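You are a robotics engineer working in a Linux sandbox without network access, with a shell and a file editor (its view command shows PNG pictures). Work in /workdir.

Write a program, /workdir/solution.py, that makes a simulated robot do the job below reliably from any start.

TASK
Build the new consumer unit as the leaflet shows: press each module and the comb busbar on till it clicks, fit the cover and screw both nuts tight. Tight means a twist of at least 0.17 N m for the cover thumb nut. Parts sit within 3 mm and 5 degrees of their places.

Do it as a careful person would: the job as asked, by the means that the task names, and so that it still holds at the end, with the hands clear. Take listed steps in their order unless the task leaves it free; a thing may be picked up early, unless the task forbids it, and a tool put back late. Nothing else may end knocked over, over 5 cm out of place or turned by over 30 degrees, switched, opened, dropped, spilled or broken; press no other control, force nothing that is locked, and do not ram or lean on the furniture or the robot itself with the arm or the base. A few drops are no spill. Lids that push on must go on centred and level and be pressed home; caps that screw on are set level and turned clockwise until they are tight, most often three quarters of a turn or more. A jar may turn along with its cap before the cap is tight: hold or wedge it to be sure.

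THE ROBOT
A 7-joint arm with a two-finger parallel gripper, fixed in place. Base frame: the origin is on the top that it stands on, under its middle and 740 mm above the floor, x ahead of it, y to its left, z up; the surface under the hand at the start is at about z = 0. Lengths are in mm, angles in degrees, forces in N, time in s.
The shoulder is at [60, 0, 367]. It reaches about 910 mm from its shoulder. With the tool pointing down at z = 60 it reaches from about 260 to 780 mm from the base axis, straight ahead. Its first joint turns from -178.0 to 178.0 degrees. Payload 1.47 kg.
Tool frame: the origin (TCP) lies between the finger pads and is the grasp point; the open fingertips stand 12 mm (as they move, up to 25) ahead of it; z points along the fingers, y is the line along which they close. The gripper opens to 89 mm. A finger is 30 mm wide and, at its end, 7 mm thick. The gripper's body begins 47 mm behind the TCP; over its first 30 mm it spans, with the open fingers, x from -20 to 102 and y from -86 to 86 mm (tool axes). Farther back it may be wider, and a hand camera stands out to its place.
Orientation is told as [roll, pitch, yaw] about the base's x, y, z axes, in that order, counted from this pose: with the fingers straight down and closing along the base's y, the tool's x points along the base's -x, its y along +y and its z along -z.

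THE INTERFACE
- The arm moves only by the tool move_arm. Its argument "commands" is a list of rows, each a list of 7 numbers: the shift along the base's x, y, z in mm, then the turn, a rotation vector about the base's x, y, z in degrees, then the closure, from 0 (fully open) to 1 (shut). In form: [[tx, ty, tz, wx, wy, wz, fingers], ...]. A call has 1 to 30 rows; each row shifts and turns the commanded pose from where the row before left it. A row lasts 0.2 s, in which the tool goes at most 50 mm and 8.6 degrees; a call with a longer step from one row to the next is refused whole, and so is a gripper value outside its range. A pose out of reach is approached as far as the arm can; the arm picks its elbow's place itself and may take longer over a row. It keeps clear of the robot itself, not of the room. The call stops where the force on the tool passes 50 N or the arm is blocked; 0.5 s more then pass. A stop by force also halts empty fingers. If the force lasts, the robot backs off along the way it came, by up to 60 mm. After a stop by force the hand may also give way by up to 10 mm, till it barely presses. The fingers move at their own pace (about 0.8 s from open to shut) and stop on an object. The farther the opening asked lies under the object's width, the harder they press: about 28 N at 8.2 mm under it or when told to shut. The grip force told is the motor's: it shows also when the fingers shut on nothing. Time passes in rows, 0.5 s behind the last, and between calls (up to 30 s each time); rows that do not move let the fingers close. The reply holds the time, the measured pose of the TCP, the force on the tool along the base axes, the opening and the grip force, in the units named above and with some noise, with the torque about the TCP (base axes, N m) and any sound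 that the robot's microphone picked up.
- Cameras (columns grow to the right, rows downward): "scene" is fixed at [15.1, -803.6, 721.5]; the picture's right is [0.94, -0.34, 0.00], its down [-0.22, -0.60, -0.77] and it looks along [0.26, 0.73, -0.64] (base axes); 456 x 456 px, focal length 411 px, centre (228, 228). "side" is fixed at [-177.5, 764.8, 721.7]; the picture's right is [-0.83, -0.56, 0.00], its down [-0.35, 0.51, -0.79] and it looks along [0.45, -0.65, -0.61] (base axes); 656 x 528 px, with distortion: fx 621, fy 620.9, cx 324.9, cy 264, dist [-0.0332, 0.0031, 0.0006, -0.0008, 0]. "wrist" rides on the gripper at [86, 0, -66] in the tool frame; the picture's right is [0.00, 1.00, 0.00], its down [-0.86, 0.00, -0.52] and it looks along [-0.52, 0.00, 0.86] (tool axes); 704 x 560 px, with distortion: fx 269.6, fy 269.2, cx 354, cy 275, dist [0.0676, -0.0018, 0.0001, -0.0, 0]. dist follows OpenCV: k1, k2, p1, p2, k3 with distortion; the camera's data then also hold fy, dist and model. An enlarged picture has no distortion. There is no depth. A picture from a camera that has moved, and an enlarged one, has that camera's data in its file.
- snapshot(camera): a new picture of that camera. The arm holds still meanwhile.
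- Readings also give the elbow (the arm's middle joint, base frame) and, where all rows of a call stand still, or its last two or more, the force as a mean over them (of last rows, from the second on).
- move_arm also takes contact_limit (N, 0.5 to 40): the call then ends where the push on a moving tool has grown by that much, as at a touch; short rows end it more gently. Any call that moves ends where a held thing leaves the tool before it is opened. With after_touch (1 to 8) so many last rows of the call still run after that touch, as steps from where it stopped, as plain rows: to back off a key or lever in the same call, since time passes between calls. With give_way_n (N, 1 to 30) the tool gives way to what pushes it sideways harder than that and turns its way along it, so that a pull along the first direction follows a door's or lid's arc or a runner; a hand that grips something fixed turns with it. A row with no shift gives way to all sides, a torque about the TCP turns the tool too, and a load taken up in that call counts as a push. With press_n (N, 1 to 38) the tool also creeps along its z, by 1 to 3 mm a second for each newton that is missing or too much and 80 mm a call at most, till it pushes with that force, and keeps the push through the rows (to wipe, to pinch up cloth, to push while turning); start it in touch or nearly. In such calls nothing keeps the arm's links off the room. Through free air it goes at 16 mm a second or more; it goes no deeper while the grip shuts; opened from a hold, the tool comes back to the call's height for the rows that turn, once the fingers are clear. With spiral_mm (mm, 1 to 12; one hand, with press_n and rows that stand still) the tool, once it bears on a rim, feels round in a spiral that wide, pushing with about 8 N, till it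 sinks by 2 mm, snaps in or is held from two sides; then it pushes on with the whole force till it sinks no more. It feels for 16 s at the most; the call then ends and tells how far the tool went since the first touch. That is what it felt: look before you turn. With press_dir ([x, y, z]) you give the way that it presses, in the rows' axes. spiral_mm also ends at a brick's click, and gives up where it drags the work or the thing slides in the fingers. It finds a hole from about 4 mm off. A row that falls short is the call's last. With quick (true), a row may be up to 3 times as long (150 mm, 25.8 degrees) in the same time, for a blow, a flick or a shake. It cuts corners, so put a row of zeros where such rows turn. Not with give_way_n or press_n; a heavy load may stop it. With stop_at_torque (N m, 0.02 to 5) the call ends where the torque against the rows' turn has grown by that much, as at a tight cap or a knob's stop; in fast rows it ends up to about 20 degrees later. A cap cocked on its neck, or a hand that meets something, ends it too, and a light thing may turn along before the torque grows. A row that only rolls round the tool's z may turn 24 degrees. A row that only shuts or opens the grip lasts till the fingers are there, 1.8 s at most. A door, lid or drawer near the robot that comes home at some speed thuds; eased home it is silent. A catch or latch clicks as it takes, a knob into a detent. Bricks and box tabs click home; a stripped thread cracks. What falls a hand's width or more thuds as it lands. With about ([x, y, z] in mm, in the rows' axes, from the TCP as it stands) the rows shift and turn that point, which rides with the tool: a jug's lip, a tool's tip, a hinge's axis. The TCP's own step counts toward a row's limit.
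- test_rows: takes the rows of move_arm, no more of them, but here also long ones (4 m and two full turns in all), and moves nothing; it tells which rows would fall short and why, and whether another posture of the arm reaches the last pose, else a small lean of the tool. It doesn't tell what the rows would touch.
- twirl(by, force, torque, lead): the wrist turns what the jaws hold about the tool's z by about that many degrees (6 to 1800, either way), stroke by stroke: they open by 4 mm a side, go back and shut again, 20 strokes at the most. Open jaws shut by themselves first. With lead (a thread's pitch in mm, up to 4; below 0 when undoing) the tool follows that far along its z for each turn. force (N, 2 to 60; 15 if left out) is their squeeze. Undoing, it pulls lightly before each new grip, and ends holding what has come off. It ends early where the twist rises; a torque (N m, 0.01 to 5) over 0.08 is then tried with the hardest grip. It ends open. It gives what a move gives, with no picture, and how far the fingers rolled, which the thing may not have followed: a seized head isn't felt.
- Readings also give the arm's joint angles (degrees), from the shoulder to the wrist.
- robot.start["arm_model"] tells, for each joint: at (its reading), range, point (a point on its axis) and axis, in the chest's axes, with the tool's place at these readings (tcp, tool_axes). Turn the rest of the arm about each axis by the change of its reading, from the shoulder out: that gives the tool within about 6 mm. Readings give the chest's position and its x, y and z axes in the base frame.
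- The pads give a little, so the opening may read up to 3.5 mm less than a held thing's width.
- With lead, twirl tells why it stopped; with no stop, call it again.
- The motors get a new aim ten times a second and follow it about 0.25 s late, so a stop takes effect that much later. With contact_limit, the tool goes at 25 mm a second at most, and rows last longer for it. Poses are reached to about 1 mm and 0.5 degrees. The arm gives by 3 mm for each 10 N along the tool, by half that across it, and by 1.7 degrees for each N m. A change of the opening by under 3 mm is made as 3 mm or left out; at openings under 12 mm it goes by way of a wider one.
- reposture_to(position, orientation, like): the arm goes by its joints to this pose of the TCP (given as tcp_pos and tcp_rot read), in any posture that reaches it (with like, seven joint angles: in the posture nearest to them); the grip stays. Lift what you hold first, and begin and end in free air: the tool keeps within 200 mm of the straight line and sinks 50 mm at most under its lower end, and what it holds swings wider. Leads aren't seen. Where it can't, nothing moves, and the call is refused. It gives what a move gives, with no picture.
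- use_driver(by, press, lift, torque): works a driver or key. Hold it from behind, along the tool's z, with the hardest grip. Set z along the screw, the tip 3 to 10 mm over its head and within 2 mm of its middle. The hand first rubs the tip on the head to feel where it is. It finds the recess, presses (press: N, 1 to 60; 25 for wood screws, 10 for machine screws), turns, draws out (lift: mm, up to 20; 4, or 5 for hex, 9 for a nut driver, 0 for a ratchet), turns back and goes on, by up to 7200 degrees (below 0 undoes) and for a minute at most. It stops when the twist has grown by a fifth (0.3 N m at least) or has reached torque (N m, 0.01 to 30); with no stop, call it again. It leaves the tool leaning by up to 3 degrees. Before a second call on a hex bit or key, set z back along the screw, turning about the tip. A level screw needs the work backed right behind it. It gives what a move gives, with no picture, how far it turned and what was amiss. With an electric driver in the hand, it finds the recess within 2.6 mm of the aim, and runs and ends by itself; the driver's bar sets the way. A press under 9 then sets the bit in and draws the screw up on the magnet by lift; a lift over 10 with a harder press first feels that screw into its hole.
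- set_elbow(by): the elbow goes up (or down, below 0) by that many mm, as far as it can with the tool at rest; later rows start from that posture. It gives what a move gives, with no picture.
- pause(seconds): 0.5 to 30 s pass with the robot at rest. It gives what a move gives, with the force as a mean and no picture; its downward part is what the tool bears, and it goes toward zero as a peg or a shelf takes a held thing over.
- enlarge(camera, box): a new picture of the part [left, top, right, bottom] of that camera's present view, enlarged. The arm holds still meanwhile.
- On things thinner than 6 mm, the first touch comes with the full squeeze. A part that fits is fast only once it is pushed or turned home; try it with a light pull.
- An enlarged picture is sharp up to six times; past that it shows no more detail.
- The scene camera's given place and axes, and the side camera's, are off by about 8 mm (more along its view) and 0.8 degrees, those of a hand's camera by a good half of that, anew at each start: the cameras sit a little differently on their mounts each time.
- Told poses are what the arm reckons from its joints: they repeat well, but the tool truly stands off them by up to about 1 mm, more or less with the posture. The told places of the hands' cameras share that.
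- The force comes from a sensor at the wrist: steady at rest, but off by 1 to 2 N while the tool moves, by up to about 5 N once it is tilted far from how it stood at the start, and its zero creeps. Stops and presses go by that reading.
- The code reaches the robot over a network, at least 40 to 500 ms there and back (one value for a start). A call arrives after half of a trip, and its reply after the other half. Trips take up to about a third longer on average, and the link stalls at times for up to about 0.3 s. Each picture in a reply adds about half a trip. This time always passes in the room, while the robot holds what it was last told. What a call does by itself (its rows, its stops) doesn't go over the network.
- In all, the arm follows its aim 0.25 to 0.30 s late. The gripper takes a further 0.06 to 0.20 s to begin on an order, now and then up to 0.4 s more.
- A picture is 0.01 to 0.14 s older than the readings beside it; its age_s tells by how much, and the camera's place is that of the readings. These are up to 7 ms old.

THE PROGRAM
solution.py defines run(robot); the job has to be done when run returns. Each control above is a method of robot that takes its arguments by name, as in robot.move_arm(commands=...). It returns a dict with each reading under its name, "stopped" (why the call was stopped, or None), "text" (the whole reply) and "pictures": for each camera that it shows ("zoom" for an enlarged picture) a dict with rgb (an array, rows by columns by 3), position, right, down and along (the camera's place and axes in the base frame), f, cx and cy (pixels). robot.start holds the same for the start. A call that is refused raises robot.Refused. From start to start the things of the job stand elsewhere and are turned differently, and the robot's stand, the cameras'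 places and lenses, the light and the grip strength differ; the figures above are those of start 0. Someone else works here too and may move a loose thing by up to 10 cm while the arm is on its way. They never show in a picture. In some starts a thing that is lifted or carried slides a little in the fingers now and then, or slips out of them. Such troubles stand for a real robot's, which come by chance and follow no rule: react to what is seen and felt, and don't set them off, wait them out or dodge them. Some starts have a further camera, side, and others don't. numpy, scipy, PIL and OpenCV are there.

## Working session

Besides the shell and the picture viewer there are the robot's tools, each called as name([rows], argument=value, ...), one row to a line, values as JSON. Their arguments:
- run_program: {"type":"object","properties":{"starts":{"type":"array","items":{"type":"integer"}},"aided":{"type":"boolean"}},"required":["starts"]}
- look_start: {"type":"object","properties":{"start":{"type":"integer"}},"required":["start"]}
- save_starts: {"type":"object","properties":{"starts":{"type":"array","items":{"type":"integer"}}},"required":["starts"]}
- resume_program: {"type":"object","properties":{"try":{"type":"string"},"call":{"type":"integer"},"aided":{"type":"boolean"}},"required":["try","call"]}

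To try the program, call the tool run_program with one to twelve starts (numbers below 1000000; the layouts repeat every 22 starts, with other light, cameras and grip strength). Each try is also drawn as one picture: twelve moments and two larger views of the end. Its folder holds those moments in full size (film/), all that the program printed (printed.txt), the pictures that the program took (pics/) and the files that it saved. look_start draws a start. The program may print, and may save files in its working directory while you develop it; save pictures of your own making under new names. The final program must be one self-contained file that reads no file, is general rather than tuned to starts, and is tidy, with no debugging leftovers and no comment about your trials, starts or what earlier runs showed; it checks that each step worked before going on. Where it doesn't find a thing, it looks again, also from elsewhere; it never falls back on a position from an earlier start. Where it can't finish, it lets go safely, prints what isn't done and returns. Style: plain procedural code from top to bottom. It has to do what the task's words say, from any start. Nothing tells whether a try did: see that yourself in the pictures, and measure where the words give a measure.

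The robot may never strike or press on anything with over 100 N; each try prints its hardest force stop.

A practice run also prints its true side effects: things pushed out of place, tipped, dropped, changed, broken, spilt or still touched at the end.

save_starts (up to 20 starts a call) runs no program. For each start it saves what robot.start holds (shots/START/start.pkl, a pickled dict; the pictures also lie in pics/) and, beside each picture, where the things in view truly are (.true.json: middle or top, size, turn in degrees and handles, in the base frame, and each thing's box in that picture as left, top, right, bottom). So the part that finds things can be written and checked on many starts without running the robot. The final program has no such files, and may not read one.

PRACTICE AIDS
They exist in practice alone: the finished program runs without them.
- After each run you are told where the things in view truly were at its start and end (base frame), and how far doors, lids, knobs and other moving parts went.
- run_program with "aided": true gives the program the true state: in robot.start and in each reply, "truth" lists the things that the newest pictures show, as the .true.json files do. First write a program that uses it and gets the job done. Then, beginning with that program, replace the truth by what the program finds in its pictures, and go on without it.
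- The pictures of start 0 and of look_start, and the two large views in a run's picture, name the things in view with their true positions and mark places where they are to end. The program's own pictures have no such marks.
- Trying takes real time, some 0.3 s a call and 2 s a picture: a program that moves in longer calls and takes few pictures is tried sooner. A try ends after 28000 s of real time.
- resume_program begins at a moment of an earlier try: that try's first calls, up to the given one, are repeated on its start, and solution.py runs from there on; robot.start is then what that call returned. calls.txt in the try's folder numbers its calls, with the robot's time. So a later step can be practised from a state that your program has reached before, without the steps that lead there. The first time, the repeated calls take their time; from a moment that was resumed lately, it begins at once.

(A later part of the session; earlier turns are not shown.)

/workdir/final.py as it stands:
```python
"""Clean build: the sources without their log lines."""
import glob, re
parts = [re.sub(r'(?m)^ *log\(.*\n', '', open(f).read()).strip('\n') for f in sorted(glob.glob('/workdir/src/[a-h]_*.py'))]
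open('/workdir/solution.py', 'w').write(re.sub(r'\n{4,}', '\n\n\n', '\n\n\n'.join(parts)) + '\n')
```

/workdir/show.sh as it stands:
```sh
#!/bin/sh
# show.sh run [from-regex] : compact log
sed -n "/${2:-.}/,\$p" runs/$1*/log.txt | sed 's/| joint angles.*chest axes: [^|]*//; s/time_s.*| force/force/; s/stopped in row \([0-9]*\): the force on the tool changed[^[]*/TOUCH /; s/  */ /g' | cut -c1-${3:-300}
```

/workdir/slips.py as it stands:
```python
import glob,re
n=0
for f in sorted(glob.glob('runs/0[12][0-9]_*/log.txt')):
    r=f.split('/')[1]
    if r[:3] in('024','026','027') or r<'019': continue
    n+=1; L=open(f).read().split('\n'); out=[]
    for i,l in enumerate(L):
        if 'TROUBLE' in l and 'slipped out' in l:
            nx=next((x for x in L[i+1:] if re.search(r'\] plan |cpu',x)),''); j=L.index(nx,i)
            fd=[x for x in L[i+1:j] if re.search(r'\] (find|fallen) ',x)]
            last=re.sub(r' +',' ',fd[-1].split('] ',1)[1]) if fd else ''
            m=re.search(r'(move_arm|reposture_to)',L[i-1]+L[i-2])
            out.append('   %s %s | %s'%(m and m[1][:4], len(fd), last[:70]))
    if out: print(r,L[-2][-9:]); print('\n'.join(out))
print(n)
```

run_program(starts=[227,230,215,225,231,234,238,226], aided=true)

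```text
start 227: the program ran to its end; ended at 1760 s after 811 calls; force stops 0; side effects: none; picture: runs/034_start227/film.png
truly, at the start (base frame, mm): consumer unit cover middle [496.0, 180.0, 41.0], turned -77.0 degrees; red isolator switch middle [184.0, 301.0, 18.0], turned 62.0 degrees; earth leakage breaker middle [33.0, -395.0, 18.0], turned -116.0 degrees; purple toggle breaker middle [116.0, -314.0, 46.0], turned -80.0 degrees; blue toggle breaker middle [250.0, 59.0, 46.0], turned -90.0 degrees; orange toggle breaker middle [143.0, -465.0, 46.0], turned -80.0 degrees; yellow toggle breaker middle [250.0, 212.0, 46.0], turned -90.0 degrees; green toggle breaker middle [124.0, -359.0, 46.0], turned -80.0 degrees; grey blanking module middle [250.0, 104.0, 41.0], turned -90.0 degrees; comb busbar middle [261.0, -372.0, 8.0], turned 126.0 degrees; cover thumb nut middle [159.0, -558.0, 11.0], turned 117.0 degrees; cover thumb nut middle [282.0, -611.0, 11.0], turned 86.0 degrees; consumer unit leaflet middle [570.0, -315.0, 133.0], turned -87.0 degrees; grooved block middle [370.0, -400.0, 8.0], turned -90.0 degrees
truly, at the end (base frame, mm): consumer unit cover middle [310.0, -149.0, 67.0], turned -90.0 degrees; red isolator switch middle [310.0, -78.0, 67.0], turned -90.0 degrees; earth leakage breaker middle [310.0, -114.0, 67.0], turned -90.0 degrees; purple toggle breaker middle [310.0, -141.0, 67.0], turned -90.0 degrees; blue toggle breaker middle [310.0, -159.0, 67.0], turned -90.0 degrees; orange toggle breaker middle [310.0, -177.0, 67.0], turned -90.0 degrees; yellow toggle breaker middle [310.0, -195.0, 67.0], turned -90.0 degrees; green toggle breaker middle [310.0, -213.0, 67.0], turned -90.0 degrees; grey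 blanking module middle [310.0, -231.0, 62.0], turned -90.0 degrees; comb busbar middle [270.0, -168.0, 79.0], turned -90.0 degrees; cover thumb nut middle [310.0, -263.0, 104.0], turned -150.0 degrees; cover thumb nut middle [310.0, -37.0, 104.0], turned 106.0 degrees; grooved block middle [370.0, -400.0, 8.0], turned -90.0 degrees; consumer unit leaflet middle [570.0, -315.0, 133.0], turned -87.0 degrees; slotted stand middle [129.0, -390.0, 11.0], turned -80.0 degrees
earth leakage breaker: it has moved in the fingers
blue breaker: it slipped out of the fingers
green breaker: it has moved in the fingers
blanking module: it has moved in the fingers
right nut: it slipped out of the fingers
The consumer unit is built.
[811 v161 1760s] cpu 409.41 built 12

start 230: the program ran to its end; ended at 1315 s after 626 calls; force stops 0; side effects: none; picture: runs/034_start230/film.png
truly, at the start (base frame, mm): consumer unit cover middle [596.0, 38.0, 41.0], turned 103.0 degrees; red isolator switch middle [339.0, 182.0, 46.0], turned -110.0 degrees; earth leakage breaker middle [-113.0, -227.0, 18.0], turned 28.0 degrees; purple toggle breaker middle [110.0, -256.0, 46.0], turned -137.0 degrees; blue toggle breaker middle [305.0, 88.0, 46.0], turned -110.0 degrees; orange toggle breaker middle [-1.0, -361.0, 46.0], turned -137.0 degrees; yellow toggle breaker middle [357.0, 232.0, 46.0], turned -110.0 degrees; green toggle breaker middle [78.0, -287.0, 46.0], turned -137.0 degrees; grey blanking module middle [320.0, 131.0, 41.0], turned -110.0 degrees; comb busbar middle [245.0, -386.0, 8.0], turned -133.0 degrees; cover thumb nut middle [-8.0, -175.0, 11.0], turned -40.0 degrees; cover thumb nut middle [-66.0, -418.0, 11.0], turned -127.0 degrees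; consumer unit leaflet middle [485.0, -367.0, 133.0], turned -140.0 degrees
truly, at the end (base frame, mm): consumer unit cover middle [291.0, -149.0, 67.0], turned -135.0 degrees; red isolator switch middle [341.0, -98.0, 67.0], turned -135.0 degrees; earth leakage breaker middle [315.0, -123.0, 67.0], turned -135.0 degrees; purple toggle breaker middle [296.0, -142.0, 67.0], turned -135.0 degrees; blue toggle breaker middle [284.0, -155.0, 67.0], turned -135.0 degrees; orange toggle breaker middle [271.0, -168.0, 67.0], turned -135.0 degrees; yellow toggle breaker middle [258.0, -180.0, 67.0], turned -135.0 degrees; green toggle breaker middle [245.0, -193.0, 67.0], turned -135.0 degrees; grey blanking module middle [233.0, -206.0, 62.0], turned -135.0 degrees; comb busbar middle [249.0, -133.0, 79.0], turned -135.0 degrees; cover thumb nut middle [210.0, -228.0, 104.0], turned 144.0 degrees; cover thumb nut middle [370.0, -69.0, 104.0], turned -100.0 degrees; grooved block middle [155.0, -368.0, 8.0], turned -135.0 degrees; slotted stand middle [55.0, -308.0, 11.0], turned -137.0 degrees; consumer unit leaflet middle [485.0, -367.0, 133.0], turned -140.0 degrees
earth leakage breaker: it slipped out of the fingers
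earth leakage breaker: it slipped out of the fingers
The consumer unit is built.
[626 v127 1315s] cpu 253.74 built 12

start 215: the program ran to its end; ended at 1569 s after 713 calls; force stops 1, the hardest at 51 N; side effects: none; picture: runs/034_start215/film.png
truly, at the start (base frame, mm): consumer unit cover middle [490.0, 248.0, 41.0], turned -33.0 degrees; red isolator switch middle [44.0, 338.0, 18.0], turned 177.0 degrees; earth leakage breaker middle [450.0, -555.0, 18.0], turned 156.0 degrees; purple toggle breaker middle [103.0, -319.0, 46.0], turned -75.0 degrees; blue toggle breaker middle [232.0, 102.0, 46.0], turned -85.0 degrees; orange toggle breaker middle [142.0, -467.0, 46.0], turned -75.0 degrees; yellow toggle breaker middle [218.0, 254.0, 46.0], turned -85.0 degrees; green toggle breaker middle [114.0, -363.0, 46.0], turned -75.0 degrees; grey blanking module middle [228.0, 147.0, 41.0], turned -85.0 degrees; comb busbar middle [389.0, -341.0, 8.0], turned -103.0 degrees; cover thumb nut middle [249.0, -516.0, 11.0], turned -150.0 degrees; cover thumb nut middle [315.0, -633.0, 11.0], turned 63.0 degrees; slotted stand middle [225.0, 178.0, 11.0], turned -85.0 degrees
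truly, at the end (base frame, mm): consumer unit cover middle [260.0, -100.0, 67.0], turned -90.0 degrees; red isolator switch middle [260.0, -28.0, 67.0], turned -90.0 degrees; earth leakage breaker middle [260.0, -64.0, 67.0], turned -90.0 degrees; purple toggle breaker middle [260.0, -91.0, 67.0], turned -90.0 degrees; blue toggle breaker middle [260.0, -109.0, 67.0], turned -90.0 degrees; orange toggle breaker middle [260.0, -127.0, 67.0], turned -90.0 degrees; yellow toggle breaker middle [260.0, -145.0, 67.0], turned -90.0 degrees; green toggle breaker middle [260.0, -163.0, 67.0], turned -90.0 degrees; grey blanking module middle [260.0, -181.0, 62.0], turned -90.0 degrees; comb busbar middle [220.0, -118.0, 79.0], turned -90.0 degrees; cover thumb nut middle [260.0, -213.0, 104.0], turned -167.0 degrees; cover thumb nut middle [260.0, 13.0, 104.0], turned 172.0 degrees; grooved block middle [320.0, -350.0, 8.0], turned -90.0 degrees; consumer unit leaflet middle [565.0, -190.0, 133.0], turned -91.0 degrees; slotted stand middle [122.0, -393.0, 11.0], turned -75.0 degrees
earth leakage breaker: it slipped out of the fingers
green breaker: it didn't click
The consumer unit is built.
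[713 v128 1569s] cpu 234.31 built 12

start 225: the program ran to its end; ended at 1371 s after 685 calls; force stops 0; side effects: none; picture: runs/034_start225/film.png
truly, at the start (base frame, mm): consumer unit cover middle [505.0, -140.0, 41.0], turned 137.0 degrees; red isolator switch middle [542.0, 100.0, 18.0], turned -51.0 degrees; earth leakage breaker middle [2.0, -570.0, 18.0], turned 31.0 degrees; purple toggle breaker middle [29.0, -324.0, 46.0], turned -135.0 degrees; blue toggle breaker middle [242.0, 6.0, 46.0], turned -111.0 degrees; orange toggle breaker middle [-79.0, -432.0, 46.0], turned -135.0 degrees; yellow toggle breaker middle [296.0, 149.0, 46.0], turned -111.0 degrees; green toggle breaker middle [-3.0, -356.0, 46.0], turned -135.0 degrees; grey blanking module middle [358.0, -280.0, 9.0], turned 134.0 degrees; comb busbar middle [225.0, -432.0, 8.0], turned 48.0 degrees; cover thumb nut middle [-142.0, -472.0, 11.0], turned 135.0 degrees; cover thumb nut middle [-116.0, -298.0, 11.0], turned -173.0 degrees; grooved block middle [85.0, -438.0, 8.0], turned -135.0 degrees; slotted stand middle [-25.0, -378.0, 11.0], turned -135.0 degrees; consumer unit leaflet middle [363.0, -496.0, 133.0], turned -130.0 degrees
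truly, at the end (base frame, mm): consumer unit cover middle [220.0, -219.0, 67.0], turned -135.0 degrees; red isolator switch middle [270.0, -168.0, 67.0], turned -135.0 degrees; earth leakage breaker middle [245.0, -194.0, 67.0], turned -135.0 degrees; purple toggle breaker middle [226.0, -213.0, 67.0], turned -135.0 degrees; blue toggle breaker middle [213.0, -226.0, 67.0], turned -135.0 degrees; orange toggle breaker middle [200.0, -238.0, 67.0], turned -135.0 degrees; yellow toggle breaker middle [187.0, -251.0, 67.0], turned -135.0 degrees; green toggle breaker middle [175.0, -264.0, 67.0], turned -135.0 degrees; grey blanking module middle [162.0, -277.0, 62.0], turned -135.0 degrees; comb busbar middle [178.0, -204.0, 79.0], turned -135.0 degrees; cover thumb nut middle [139.0, -299.0, 104.0], turned 161.0 degrees; cover thumb nut middle [299.0, -139.0, 104.0], turned -89.0 degrees; grooved block middle [85.0, -438.0, 8.0], turned -135.0 degrees; slotted stand middle [-25.0, -378.0, 11.0], turned -135.0 degrees; consumer unit leaflet middle [363.0, -496.0, 133.0], turned -130.0 degrees
isolator: it has moved in the fingers
earth leakage breaker: it has moved in the fingers
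blue breaker: it has moved in the fingers
yellow breaker: it has moved in the fingers
blanking module: it has moved in the fingers
The consumer unit is built.
[685 v139 1371s] cpu 210.51 built 12

start 231: the program ran to its end; ended at 1445 s after 726 calls; force stops 0; side effects: none; picture: runs/034_start231/film.png
truly, at the start (base frame, mm): consumer unit cover middle [473.0, 704.0, 41.0], turned 104.0 degrees; red isolator switch middle [146.0, 565.0, 46.0], turned -58.0 degrees; earth leakage breaker middle [167.0, -104.0, 18.0], turned -96.0 degrees; purple toggle breaker middle [246.0, 100.0, 46.0], turned -86.0 degrees; blue toggle breaker middle [198.0, 481.0, 46.0], turned -58.0 degrees; orange toggle breaker middle [257.0, -52.0, 46.0], turned -86.0 degrees; yellow toggle breaker middle [117.0, 611.0, 46.0], turned -58.0 degrees; green toggle breaker middle [249.0, 55.0, 46.0], turned -86.0 degrees; grey blanking module middle [188.0, 734.0, 9.0], turned -18.0 degrees; comb busbar middle [395.0, -78.0, 8.0], turned 34.0 degrees; cover thumb nut middle [430.0, 264.0, 11.0], turned 14.0 degrees; cover thumb nut middle [404.0, -157.0, 11.0], turned -136.0 degrees; grooved block middle [370.0, 50.0, 8.0], turned -90.0 degrees; consumer unit leaflet middle [589.0, 254.0, 133.0], turned -81.0 degrees; slotted stand middle [251.0, 24.0, 11.0], turned -86.0 degrees
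truly, at the end (base frame, mm): consumer unit cover middle [310.0, 299.0, 67.0], turned -90.0 degrees; red isolator switch middle [310.0, 372.0, 67.0], turned -90.0 degrees; earth leakage breaker middle [310.0, 336.0, 67.0], turned -90.0 degrees; purple toggle breaker middle [310.0, 309.0, 67.0], turned -90.0 degrees; blue toggle breaker middle [310.0, 291.0, 67.0], turned -90.0 degrees; orange toggle breaker middle [310.0, 273.0, 67.0], turned -90.0 degrees; yellow toggle breaker middle [310.0, 255.0, 67.0], turned -90.0 degrees; green toggle breaker middle [310.0, 237.0, 67.0], turned -91.0 degrees; grey blanking module middle [310.0, 219.0, 62.0], turned -90.0 degrees; comb busbar middle [270.0, 282.0, 79.0], turned -90.0 degrees; cover thumb nut middle [310.0, 413.0, 104.0], turned -106.0 degrees; cover thumb nut middle [310.0, 187.0, 104.0], turned -101.0 degrees; grooved block middle [370.0, 50.0, 8.0], turned -90.0 degrees; consumer unit leaflet middle [589.0, 254.0, 133.0], turned -81.0 degrees; slotted stand middle [251.0, 24.0, 11.0], turned -86.0 degrees; slotted stand middle [158.0, 546.0, 11.0], turned -58.0 degrees
The consumer unit is built.
[726 v133 1445s] cpu 226.55 built 12

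start 234: the program ran to its end; ended at 1670 s after 703 calls; force stops 0; side effects: none; picture: runs/034_start234/film.png
truly, at the start (base frame, mm): consumer unit cover middle [432.0, 294.0, 41.0], turned 115.0 degrees; red isolator switch middle [213.0, 428.0, 18.0], turned -93.0 degrees; earth leakage breaker middle [406.0, -514.0, 18.0], turned 167.0 degrees; purple toggle breaker middle [216.0, -272.0, 46.0], turned -87.0 degrees; blue toggle breaker middle [169.0, 142.0, 46.0], turned -80.0 degrees; orange toggle breaker middle [224.0, -425.0, 46.0], turned -87.0 degrees; yellow toggle breaker middle [141.0, 292.0, 46.0], turned -80.0 degrees; green toggle breaker middle [218.0, -317.0, 46.0], turned -87.0 degrees; grey blanking module middle [375.0, 40.0, 33.0], turned -14.0 degrees; comb busbar middle [350.0, -300.0, 19.0], turned -92.0 degrees; cover thumb nut middle [41.0, -364.0, 11.0], turned -16.0 degrees; cover thumb nut middle [385.0, -414.0, 11.0], turned 46.0 degrees; consumer unit leaflet middle [529.0, -190.0, 133.0], turned -91.0 degrees; grooved block middle [350.0, -300.0, 8.0], turned -92.0 degrees; slotted stand middle [220.0, -348.0, 11.0], turned -87.0 degrees
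truly, at the end (base frame, mm): consumer unit cover middle [260.0, -49.0, 67.0], turned -90.0 degrees; red isolator switch middle [260.0, 22.0, 67.0], turned -90.0 degrees; earth leakage breaker middle [260.0, -14.0, 67.0], turned -90.0 degrees; purple toggle breaker middle [260.0, -41.0, 67.0], turned -90.0 degrees; blue toggle breaker middle [260.0, -59.0, 67.0], turned -90.0 degrees; orange toggle breaker middle [260.0, -77.0, 67.0], turned -90.0 degrees; yellow toggle breaker middle [260.0, -95.0, 67.0], turned -90.0 degrees; green toggle breaker middle [260.0, -113.0, 67.0], turned -90.0 degrees; grey blanking module middle [260.0, -131.0, 62.0], turned -90.0 degrees; comb busbar middle [220.0, -68.0, 79.0], turned -90.0 degrees; cover thumb nut middle [260.0, -163.0, 104.0], turned -24.0 degrees; cover thumb nut middle [260.0, 63.0, 104.0], turned -151.0 degrees; grooved block middle [350.0, -300.0, 8.0], turned -92.0 degrees; slotted stand middle [220.0, -348.0, 11.0], turned -87.0 degrees; consumer unit leaflet middle [529.0, -190.0, 133.0], turned -91.0 degrees
blue breaker: it has moved in the fingers
The consumer unit is built.
[703 v131 1670s] cpu 258.11 built 12

start 238: the program ran to its end; ended at 1691 s after 680 calls; force stops 1, the hardest at 50 N; side effects: none; picture: runs/034_start238/film.png
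truly, at the start (base frame, mm): consumer unit cover middle [806.0, 121.0, 41.0], turned -33.0 degrees; red isolator switch middle [558.0, 325.0, 46.0], turned -157.0 degrees; earth leakage breaker middle [192.0, -281.0, 18.0], turned 33.0 degrees; purple toggle breaker middle [312.0, -41.0, 46.0], turned -135.0 degrees; blue toggle breaker middle [467.0, 286.0, 46.0], turned -157.0 degrees; orange toggle breaker middle [204.0, -150.0, 46.0], turned -135.0 degrees; yellow toggle breaker middle [608.0, 346.0, 46.0], turned -157.0 degrees; green toggle breaker middle [280.0, -73.0, 46.0], turned -135.0 degrees; grey blanking module middle [703.0, 439.0, 9.0], turned -136.0 degrees; comb busbar middle [324.0, -373.0, 8.0], turned -22.0 degrees; cover thumb nut middle [455.0, -153.0, 11.0], turned -51.0 degrees; cover thumb nut middle [181.0, -26.0, 11.0], turned -29.0 degrees; consumer unit leaflet middle [636.0, -199.0, 133.0], turned -132.0 degrees; grooved block middle [368.0, -156.0, 8.0], turned -135.0 degrees; slotted stand middle [258.0, -96.0, 11.0], turned -135.0 degrees
truly, at the end (base frame, mm): consumer unit cover middle [502.0, 64.0, 67.0], turned -135.0 degrees; red isolator switch middle [553.0, 114.0, 67.0], turned -135.0 degrees; earth leakage breaker middle [528.0, 89.0, 67.0], turned -135.0 degrees; purple toggle breaker middle [508.0, 70.0, 67.0], turned -135.0 degrees; blue toggle breaker middle [496.0, 57.0, 67.0], turned -135.0 degrees; orange toggle breaker middle [483.0, 44.0, 67.0], turned -135.0 degrees; yellow toggle breaker middle [470.0, 32.0, 67.0], turned -135.0 degrees; green toggle breaker middle [458.0, 19.0, 67.0], turned -135.0 degrees; grey blanking module middle [445.0, 6.0, 62.0], turned -135.0 degrees; comb busbar middle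 [461.0, 79.0, 79.0], turned -135.0 degrees; cover thumb nut middle [582.0, 143.0, 104.0], turned -57.0 degrees; cover thumb nut middle [422.0, -16.0, 104.0], turned -25.0 degrees; grooved block middle [368.0, -156.0, 8.0], turned -135.0 degrees; consumer unit leaflet middle [636.0, -199.0, 133.0], turned -132.0 degrees; slotted stand middle [258.0, -96.0, 11.0], turned -135.0 degrees; slotted stand middle [538.0, 316.0, 11.0], turned -157.0 degrees
blanking module: it didn't click
The consumer unit is built.
[680 v133 1691s] cpu 294.68 built 12

start 226: the program ran to its end; ended at 1598 s after 759 calls; force stops 0; side effects: none; picture: runs/034_start226/film.png
truly, at the start (base frame, mm): consumer unit cover middle [488.0, 214.0, 41.0], turned 126.0 degrees; red isolator switch middle [228.0, 96.0, 46.0], turned -90.0 degrees; earth leakage breaker middle [213.0, -653.0, 18.0], turned 11.0 degrees; purple toggle breaker middle [122.0, -320.0, 46.0], turned -86.0 degrees; blue toggle breaker middle [229.0, -3.0, 46.0], turned -90.0 degrees; orange toggle breaker middle [133.0, -472.0, 46.0], turned -86.0 degrees; yellow toggle breaker middle [228.0, 150.0, 46.0], turned -90.0 degrees; green toggle breaker middle [125.0, -364.0, 46.0], turned -86.0 degrees; grey blanking module middle [251.0, 251.0, 9.0], turned 83.0 degrees; comb busbar middle [291.0, -743.0, 8.0], turned 2.0 degrees; cover thumb nut middle [447.0, -657.0, 11.0], turned -158.0 degrees; cover thumb nut middle [443.0, -542.0, 11.0], turned -71.0 degrees; slotted stand middle [228.0, 74.0, 11.0], turned -90.0 degrees
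truly, at the end (base frame, mm): consumer unit cover middle [311.0, -200.0, 67.0], turned -90.0 degrees; red isolator switch middle [310.0, -128.0, 67.0], turned -90.0 degrees; earth leakage breaker middle [310.0, -164.0, 67.0], turned -90.0 degrees; purple toggle breaker middle [310.0, -191.0, 67.0], turned -90.0 degrees; blue toggle breaker middle [310.0, -209.0, 67.0], turned -90.0 degrees; orange toggle breaker middle [310.0, -227.0, 67.0], turned -90.0 degrees; yellow toggle breaker middle [310.0, -245.0, 67.0], turned -90.0 degrees; green toggle breaker middle [310.0, -263.0, 67.0], turned -90.0 degrees; grey blanking module middle [310.0, -281.0, 62.0], turned -90.0 degrees; comb busbar middle [270.0, -218.0, 79.0], turned -90.0 degrees; cover thumb nut middle [310.0, -87.0, 104.0], turned 72.0 degrees; cover thumb nut middle [310.0, -313.0, 104.0], turned -83.0 degrees; grooved block middle [370.0, -450.0, 8.0], turned -90.0 degrees; consumer unit leaflet middle [599.0, -351.0, 133.0], turned -86.0 degrees; slotted stand middle [127.0, -396.0, 11.0], turned -86.0 degrees
isolator: it has moved in the fingers
earth leakage breaker: it has moved in the fingers
purple breaker: it slipped out of the fingers
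orange breaker: it has moved in the fingers
busbar: it has moved in the fingers
The consumer unit is built.
[759 v148 1598s] cpu 234.44 built 12
```

```bash
cd /workdir; cp -r src old/src_034; for r in 215 238; do echo == $r; grep -B12 -A14 'STOP [mr]' runs/034_start$r/log.txt | sed 's/| joint angles.*chest axes: [^|]*//; s/time_s.*| force/force/; s/  */ /g' | cut -c1-190; done; grep -c REFUSED runs/034*/log.txt
```

```text
== 215
[140 v31 307s] find earth le [ 450.9 -554.4 17.7] yaw 156 up [ 1. -0. 0.] 0.82
[140 v31 307s] plan aside 45.00 65.00 [18.3 0. 64.9] [-1. 0. -0.] [ 371.4 -458. 17.8]
[143 v32 316s] hover earth le [ 451. -554. 17.7] yaw 98 up [ 1. -0. 0.] 0.71 [0.5 0.2]
[147 v32 326s] grip 45.20 25.00 [-0.2, 0.2, 0.4]
[152 v33 332s] in hand 0.80 [ 0. -0.3 0.6] [ 0.1 -0.1 -0.1]
[155 v33 340s] reach TOUCH 3.54
[155 v33 340s] put -0.64
[162 v35 351s] find earth le [ 390.3 -491.6 17.1] yaw 130 up [ 1. -0. 0.] 0.84
[162 v35 351s] plan aside 45.00 65.00 [13.1 0. 68.7] [-1. 0. -0.3] [ 150. -579.9 0. ]
[165 v36 360s] hover earth le [ 390.2 -491.2 17.1] yaw 142 up [ 1. -0. 0.] 0.65 [0.5 0.2]
[171 v36 372s] grip 44.80 24.50 [-1.2, -0.1, 0.4]
[176 v36 382s] SOUND ['heard: thud']
[176 v36 382s] STOP reposture_to the held thing left the tool; the commanded pose is now the measured one [163.4, -579.9, 188.8] 35.60 [-56. 67. -4. 57. -56. 105. 132.]
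[176 v36 382s] TROUBLE earth leakage breaker it slipped out of the fingers
[181 v38 389s] find earth le [ 173.6 -554.9 37. ] yaw 5 up [0. 0. 1.] 0.85
[181 v38 389s] plan seat 45.00 65.00 [ 8.5 0. 72.2] [ 0. 0. -1.] [260. -63.6 28.7]
[184 v39 397s] hover earth le [ 173.8 -555.1 37. ] yaw 5 up [ 0. -0. 1.] 0.91 [0.4 0.1]
[189 v39 408s] grip 44.80 24.80 [-0.5, 0.5, 1.0]
[200 v40 424s] in hand 0.95 [-0.1 -0.1 0. ] [0.1 0.1 0. ]
[200 v40 424s] sight [ 0.1 -0.1 0.2] off [-0.2 -0.3 90.8] [-0.3 -0.4 0.2]
[203 v40 431s] lowered [ 0.2 -1.1 0.4]
[204 v41 431s] in hand 0.91 [ 0.5 -0.1 0. ] [-0.1 -0.1 -0.1]
[204 v41 431s] sight [ 0.1 -0.2 0.1] off [ 1.8 -1.1 14.5] [ 0.1 -0.1 0. ]
[209 v41 437s] lowered [1.1 0.3 0.4]
[210 v42 437s] in hand 0.88 [-0. -0.2 -0.1] [-0.1 0.1 0. ]
[210 v42 437s] sight [ 0.2 -0.1 0.2] off [1.3 0.2 8.5] [ 0.2 -0.2 0.2]
[211 v42 439s] lowered [-0.1 0.3 0.5]
--
[453 v85 837s] sight [0. 0.1 0. ] off [ 0.9 0.6 12.5] [ 0.7 0.3 -0.1]
[456 v85 841s] lowered [-0.2 0.2 0.1]
[457 v86 841s] in hand 0.81 [ 0.3 -0.2 -0.7] [-0. 0.2 0.1]
[457 v86 841s] sight [0. 0.1 0.1] off [0.4 0.3 8.7] [ 0. -0.1 -0.2]
[457 v86 841s] lowered [0.2 0.3 0.7]
[458 v86 843s] reach TOUCH 2.87
[458 v86 843s] lowered [0.9 0.8 0.8]
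[459 v86 845s] press 14 {} [-2.7, 1.0, 14.3] 
[459 v86 845s] at [1.2 1.2 0.7]
[460 v86 847s] press 22 {} [-4.5, 1.6, 21.2] 
[460 v86 847s] at [1.4 1.2 0.5]
[461 v86 848s] SOUND ['heard: snap']
[461 v86 848s] STOP move_arm stopped in row 2: the force on the tool passed its limit at 51 N (the readings are from after the stop); the commanded pose is now the measured one [260.6, -170.
[461 v86 848s] press 30 {} [-0.4, 6.0, 3.5] 
[461 v86 848s] at [-1.2 0.9 -0.4]
[462 v86 850s] press 3 {} [0.7, 7.5, 2.3] 
[469 v88 861s] seated 0.95 [ 0.2 -0.2 0.5] [-0. 0.2 -0.1]
[469 v88 861s] ===== blanking module
[474 v90 870s] find blanking [228.7 147.2 40.8] yaw -84 up [-0. 0. 1.] 0.75
[474 v90 870s] plan seat 45.00 65.00 [ 8.5 0. 72.2] [ 0. 0. -1.] [ 260.7 -180.6 28.6]
[475 v90 874s] drift [-17. 0. 57. 155. 81. 2. -0.] [ -6. 0. 46. 155. 81. 2. -0.]
[478 v91 879s] hover blanking [228.5 146.9 40.8] yaw -84 up [-0. 0. 1.] 0.61 [0.4 0.1]
[486 v91 893s] grip 44.80 24.20 [-0.3, 0.6, 0.5]
[499 v92 911s] in hand 0.97 [ 0. -0.1 0.3] [-0.2 0.2 0.1]
[499 v92 911s] sight [ 0.2 -0.1 0.1] off [ 0.2 -0.1 89.9] [-0.3 -0.2 0.2]
[504 v92 920s] lowered [ 0.5 -0. 0.7]
[505 v93 920s] in hand 0.88 [-0.1 -0.1 0.6] [ 0.1 -0.1 -0. ]
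--
[620 v115 1108s] grip 24.80 26.30 [-0.2, 0.4, 0.0]
[634 v116 1129s] in hand 0.94 [ 0.5 -0.1 0.5] [-0. 0.1 -0. ]
[634 v116 1129s] sight [-0.1 0.6 0.1] off [-0.4 -0.9 44.3] [ 0. -0. -0.3]
[636 v116 1132s] lowered [0.6 0.3 0.2]
[637 v117 1132s] in hand 0.97 [ 0.2 -0.2 -0.4] [-0. 0. -0.]
[637 v117 1132s] sight [0. 0.4 0.1] off [ 0.1 0.2 30.5] [ 0. 0. -0.3]
[638 v117 1134s] lowered [ 0.2 -0.6 0.3]
[639 v118 1134s] in hand 0.97 [-0.1 -0.2 0.3] [ 0. 0. -0.]
[639 v118 1134s] sight [-0.1 0.2 0.1] off [ 0.3 -0.5 14. ] [0. 0. 0.3]
[643 v118 1140s] lowered [-0.8 0.6 -0.3]
[644 v118 1141s] reach TOUCH 11.22
[644 v118 1141s] lowered [-0.4 0.1 9.2]
[645 v118 1154s] STOP move_arm stopped in row 6: it sank and bears again, or is held from two sides; the commanded pose is now the measured one [261.0, 13.2, 134.6] 24.00 [ 80. 17. -89. 155.
[645 v118 1154s] press 8 {'spiral_mm': 3} [-1.5, 0.3, 1.1] force: [-1.5, 0.3, 1.1] | mean force: [-0.61, -0.13, 7.77] | torque: [-0.07, -0.01, 0.01] | finger_gap: 24.0 | grip_force: 25.3 | s
[645 v118 1154s] at [-0.5 0.1 6.4]
[646 v118 1218s] twirl [0.1 1. 2.8] force: [-0.4, 0.5, -0.1] | mean force: [-0.45, 0.39, -0.15] | torque: [-0.07, -0.05, 0.01] | finger_gap: 37.6 | grip_force: 0.0 | stops so far: 1, the har
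[649 v118 1289s] twirl [-0.2 0.4 0.3] force: [-0.1, 0.6, -0.2] | mean force: [-0.39, 0.32, -0.41] | torque: [-0.09, 0.0, 0.01] | finger_gap: 37.6 | grip_force: 0.0 | stops so far: 1, the har
[652 v118 1326s] STOP twirl the twist at the wrist rose to the torque asked for [260.6, 13.6, 128.4] 57.60 [ 78. 26. -91. 158. -130. -35. 24.]
[652 v118 1326s] twirl [-0.4 -0.8 0.2] force: [-0.2, 0.5, -0.3] | mean force: [-0.12, 0.51, -0.18] | torque: [-0.06, -0.02, 0.01] | finger_gap: 57.6 | grip_force: 0.1 | stops so far: 1, the 
[661 v120 1340s] seated 0.93 [-0.8 0.8 1.3] [0.8 0.8 0. ]
[661 v120 1340s] ===== right nut
[665 v122 1348s] find right nu [ 249.4 -516.3 10.1] yaw 157 up [0. 0. 1.] 0.87
[665 v122 1348s] plan seat 25.00 45.00 [ 0. 0. 35.5] [ 0. 0. -1.] [ 260.8 -212.6 91.9]
[668 v123 1354s] hover right nu [ 249.6 -516.5 10. ] yaw 157 up [ 0. -0. 1.] 0.86 [0.3 0. ]
[676 v123 1369s] grip 24.80 25.60 [0.1, 0.7, 0.1]
[682 v124 1377s] in hand 0.97 [-0.6 -0.2 0.6] [-0. 0.1 0. ]
[682 v124 1377s] sight [ 0.4 -0.1 0.4] off [-0.2 -1.4 44.1] [ 0.2 -0.1 0.1]
== 238
[254 v56 567s] in hand 0.90 [ 0.4 0. -0.5] [ 0. 0.1 -0. ]
[254 v56 567s] sight [0.2 0.5 0.2] off [ 1.7 0.1 14.2] [0.1 0.2 0.4]
[258 v56 573s] lowered [-0.1 -1.1 -0.4]
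[259 v57 573s] in hand 0.95 [-0. -0.2 -0.1] [0. 0.1 0. ]
[259 v57 573s] sight [-0. 0.3 0.3] off [ 0.3 -1.2 7.6] [-0.3 0. -0.1]
[263 v57 579s] lowered [ 0.3 0.1 -0.2]
[264 v57 581s] reach TOUCH 3.31
[264 v57 581s] lowered [-0.2 -0.1 1.3]
[265 v57 583s] press 14 {} [-3.9, -1.4, 11.9] 
[265 v57 583s] at [-0.3 -0.1 1.1]
[266 v57 585s] press 22 {} [-8.0, -2.1, 21.3] 
[266 v57 585s] at [-0.3 -0.1 1. ]
[267 v57 586s] STOP move_arm stopped in row 2: the force on the tool passed its limit at 50 N (the readings are from after the stop); the commanded pose is now the measured one [477.2, 39.2,
[267 v57 586s] press 30 {} [0.0, -0.6, 0.5] 
[267 v57 586s] at [ 0.1 -1. 0.9]
[268 v57 588s] SOUND ['heard: snap']
[268 v57 588s] press 37 {} [-15.4, -2.5, 36.8] 
[268 v57 588s] at [-0.7 -0.4 -2.7]
[269 v57 590s] press 3 {} [1.8, -1.0, 2.3] 
[276 v59 604s] seated 0.94 [-0.3 0.5 0.4] [ 0. 0.2 -0.2]
[276 v59 604s] ===== yellow breaker
[280 v61 611s] find yellow b [608.3 346. 45. ] yaw -157 up [-0. 0. 1.] 0.61
[284 v63 626s] find yellow b [608.1 346.2 45. ] yaw -157 up [-0. -0. 1.] 0.58
[284 v63 626s] fallen yellow b [608.1 346.1 44.6] yaw -157 up [-0. 0. 1.] 0.58
[284 v63 626s] plan seat 45.00 65.00 [ 8.5 0. 72.2] [ 0. 0. -1.] [470.4 32.1 29.2]
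[287 v64 658s] hover yellow b [607.8 345.9 45. ] yaw -157 up [-0. -0. 1.] 0.60 [0.6 0.3]
[291 v64 668s] grip 44.90 24.90 [0.2, 0.0, 0.3]
--
[579 v116 1204s] grip 24.80 26.00 [0.2, -0.4, -0.1]
[584 v117 1212s] in hand 0.94 [-0.8 -0.3 0.2] [-0. 0.1 0. ]
[584 v117 1212s] sight [ 0.2 -0.2 0.1] off [ 0.4 -0.1 44.6] [0.1 0.2 0.4]
[589 v117 1220s] lowered [ 0.4 -1. -0. ]
[590 v118 1220s] in hand 0.97 [0.4 0.3 0.2] [ 0. 0. -0.]
[590 v118 1220s] sight [ 0.1 -0.7 0.2] off [ 1.2 -1.2 29.7] [0.1 0.2 0.4]
[595 v118 1228s] lowered [-0.4 -0.1 0.2]
[596 v119 1228s] in hand 0.97 [-0.1 0.1 -0. ] [ 0. -0. -0.]
[596 v119 1228s] sight [ 0. -0.9 0.3] off [-0.3 -0.1 14.2] [0.1 0.1 0.5]
[600 v119 1234s] lowered [ 1.1 -0. 0.9]
[601 v119 1235s] reach TOUCH 12.41
[601 v119 1235s] lowered [ 0.7 0.5 10.4]
[602 v119 1248s] STOP move_arm stopped in row 6: it sank and bears again, or is held from two sides; the commanded pose is now the measured one [581.2, 144.7, 137.8] 24.80 [ 17. 28. -1. 112.
[602 v119 1248s] press 8 {'spiral_mm': 3} [0.1, -0.4, 0.4] force: [0.1, -0.4, 0.4] | mean force: [0.42, -0.49, 7.09] | torque: [0.02, 0.05, -0.01] | finger_gap: 24.8 | grip_force: 24.8 | sto
[602 v119 1248s] at [-1.3 -0.2 6.6]
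[603 v119 1310s] twirl [ 0.1 -0. 4.4] force: [-0.1, 0.0, -0.1] | mean force: [-0.51, 0.04, 0.01] | torque: [0.0, -0.01, -0.03] | finger_gap: 37.2 | grip_force: 0.1 | stops so far: 1, the har
[606 v119 1379s] twirl [-0. -0.6 1.2] force: [0.4, 0.2, -0.2] | mean force: [0.26, 0.29, -0.28] | torque: [-0.04, 0.07, -0.03] | finger_gap: 36.0 | grip_force: 0.0 | stops so far: 1, the har
[609 v119 1410s] STOP twirl the twist at the wrist rose to the torque asked for [582.1, 143.9, 131.6] 37.60 [ 14. 29. 1. 112. -1. 38. 19.]
[609 v119 1410s] twirl [0. 0.2 0.4] force: [0.2, -0.1, -0.4] | mean force: [0.22, 0.03, -0.41] | torque: [0.01, 0.05, -0.03] | finger_gap: 37.6 | grip_force: 0.0 | stops so far: 1, the harde
[616 v121 1420s] seated 0.99 [-0.4 -0. 0.5] [ 0.2 0.6 -0. ]
[616 v121 1420s] ===== right nut
[620 v123 1428s] find right nu [181.8 -26.4 10.1] yaw 180 up [-0. 0. 1.] 0.67
[620 v123 1428s] plan aside 25.00 45.00 [-3.9 0. 34.6] [ 0.5 0. -0.9] [ 330. -340. 0.]
[623 v124 1434s] hover right nu [182.1 -26.7 10.1] yaw 180 up [-0. 0. 1.] 0.74 [0.4 0. ]
[627 v124 1444s] grip 24.80 23.90 [1.0, -0.8, 0.1]
[633 v125 1454s] loose 0.74 0.74
[633 v125 1454s] in hand 0.74 [-0.7 0.4 -0.6] [ 0. 0.1 -0. ]
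runs/034_start215/log.txt:0
runs/034_start225/log.txt:0
runs/034_start226/log.txt:0
runs/034_start227/log.txt:0
runs/034_start230/log.txt:0
runs/034_start231/log.txt:0
runs/034_start234/log.txt:0
runs/034_start238/log.txt:0
```

```bash
cd /workdir && ./show.sh 034_start215 '===== green' 150 | head -48; python slips.py 2>&1 | tail -5; ls -la --time-style=full-iso runs/034*/log.txt | awk '{print $7,$9}'
```

```text
[402 v76 751s] ===== green breaker
[406 v78 757s] find green br [ 114.2 -362.2 44.9] yaw -75 up [-0. 0. 1.] 0.66
[406 v78 757s] plan seat 45.00 65.00 [ 8.5 0. 72.2] [ 0. 0. -1.] [ 260.6 -162.6 28.7]
[409 v79 764s] hover green br [ 114.3 -362.4 44.9] yaw -75 up [-0. 0. 1.] 0.72 [0.4 0.4]
[414 v79 775s] grip 44.80 25.30 [-0.3, -0.2, 0.8]
[419 v80 782s] in hand 0.83 [-0.2 0. 0.2] [-0.2 0.4 -0.1]
[419 v80 782s] sight [ 0.1 -0.1 0.2] off [ 0.6 -0.1 91. ] [ 0.1 -0.2 0.4]
[424 v80 792s] lowered [-0.1 0.1 -0. ]
[425 v81 792s] loose 0.72 0.89
[425 v81 792s] in hand 0.72 [-1.6 -0.3 -0.4] [ 1.2 -2.6 -0. ]
[425 v81 792s] sight [-0.2 0. 0.2] off [-1. 1.1 14.3] [ 1.5 2.8 -0.1]
[430 v81 799s] lowered [-0.3 0.1 0.1]
[431 v82 799s] in hand 0.81 [ 0.1 -0. 0.5] [-0.2 0.3 0.2]
[431 v82 799s] sight [-0. 0.1 0. ] off [0.1 0. 7.7] [-0.3 -0.2 0.2]
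[435 v82 805s] lowered [ 0.6 -0.4 0.2]
[436 v82 807s] reach TOUCH 7.02
[436 v82 807s] lowered [ 0.4 -1. 5. ]
[437 v82 812s] press 9 {} [-1.3, -0.2, 7.9] 
[437 v82 812s] at [ 0.4 1. -0.1]
[438 v82 814s] press 14 {} [-2.1, 0.7, 12.5] 
[438 v82 814s] at [ 0.5 1. -0.2]
[439 v82 816s] press 22 {} [-7.5, -1.7, 23.1] 
[439 v82 816s] at [ 1.4 0.8 -0.7]
[440 v82 818s] press 30 {} [-9.8, -1.2, 28.5] 
[440 v82 818s] at [ 2.2 0.3 -1.7]
[441 v82 820s] press 37 {} [-10.8, -1.0, 35.3] 
[441 v82 820s] at [ 2.3 1.2 -2.3]
[442 v82 822s] press 38 {} [-11.1, -1.7, 36.3] 
[442 v82 822s] at [ 2.2 1.4 -2.3]
[443 v82 824s] press 3 {} [2.4, 2.1, 1.9] 
[443 v82 824s] TROUBLE green breaker it didn't click
[445 v83 826s] in hand 0.84 [ 0.8 0.5 -1.9] [-0.8 -0. -0.3]
[445 v83 826s] plan seat 45.00 65.00 [ 7.8 -0.3 71. ] [ 0. -0. -1.] [ 260.6 -162.6 28.7]
[447 v84 828s] in hand 0.85 [-0.1 0.1 -0.6] [ 0.1 -0.2 -0. ]
[447 v84 828s] sight [-0. 0.1 0.2] off [-0.4 0.2 91.3] [ 0.2 -0. -0. ]
[452 v84 837s] lowered [ 0.4 -0.3 -0.3]
[453 v85 837s] in hand 0.76 [-1.3 -0.5 1.3] [ 0.6 -0.4 0.1]
[453 v85 837s] sight [0. 0.1 0. ] off [ 0.9 0.6 12.5] [ 0.7 0.3 -0.1]
[456 v85 841s] lowered [-0.2 0.2 0.1]
[457 v86 841s] in hand 0.81 [ 0.3 -0.2 -0.7] [-0. 0.2 0.1]
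[457 v86 841s] sight [0. 0.1 0.1] off [0.4 0.3 8.7] [ 0. -0.1 -0.2]
[457 v86 841s] lowered [0.2 0.3 0.7]
[458 v86 843s] reach TOUCH 2.87
[458 v86 843s] lowered [0.9 0.8 0.8]
[459 v86 845s] press 14 {} [-2.7, 1.0, 14.3] 
[459 v86 845s] at [1.2 1.2 0.7]
[460 v86 847s] press 22 {} [-4.5, 1.6, 21.2] 
[460 v86 847s] at [1.4 1.2 0.5]
   repo 42 | fallen earth le [ 281.8 -108.1 77.5] yaw -170 up [-0.2 0.7 -0.6] 0.53
029_start194  built 12
   repo 1 | find blanking [393.1 140.9 32.9] yaw -12 up [0. 0. 1.] 0.74
   move 1 | find left nut [ 326.9 -342.2 10.1] yaw 173 up [ 0. -0. 1.] 0.84
50
18:52:04.240585976 runs/034_start215/log.txt
18:47:54.391110631 runs/034_start225/log.txt
18:51:26.212106569 runs/034_start226/log.txt
18:57:30.575825252 runs/034_start227/log.txt
18:48:29.763016440 runs/034_start230/log.txt
18:49:08.606297621 runs/034_start231/log.txt
18:52:33.611352361 runs/034_start234/log.txt
18:54:06.624713302 runs/034_start238/log.txt
```

```bash
cd /workdir && python final.py && python lint.py; python -c "import solution" && wc -l solution.py && grep -n "log(\|DEV\|truth\|open(\|pickle" solution.py; cp solution.py old/final_035.py; md5sum solution.py
```

```text
check_seat unused {'seat'}
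130 1606
1606 solution.py
440:    return np.log(rgb + 8) @ np.array([[1, -0.5, 1 / 3], [0, 1, 1 / 3], [-1, -0.5, 1 / 3]], np.float32)
446:        slope = np.hypot(*np.gradient(np.log(view['image'].mean(2) + 8)))
558:        scores = area ** 0.35 * (np.log(0.03 + mean(rim, EDGE, 0)) - 0.7 * np.log(0.03 + mean(body, EDGE, 0)) - 0.5)
560:        scores = area ** 0.35 * np.log(1.03 - mean(ring, paint, 1))
562:        scores += extent ** 0.35 * np.log((0.03 + mean(points, p, 0)) / (0.02 + usual(p)))
595:    return identity * min(1, 2 * shown) * np.exp(weights @ np.log(0.03 + means.diagonal()) / max(weights.sum(), 1))
d51e8a6790af817657d719e707cc68c7  solution.py
```

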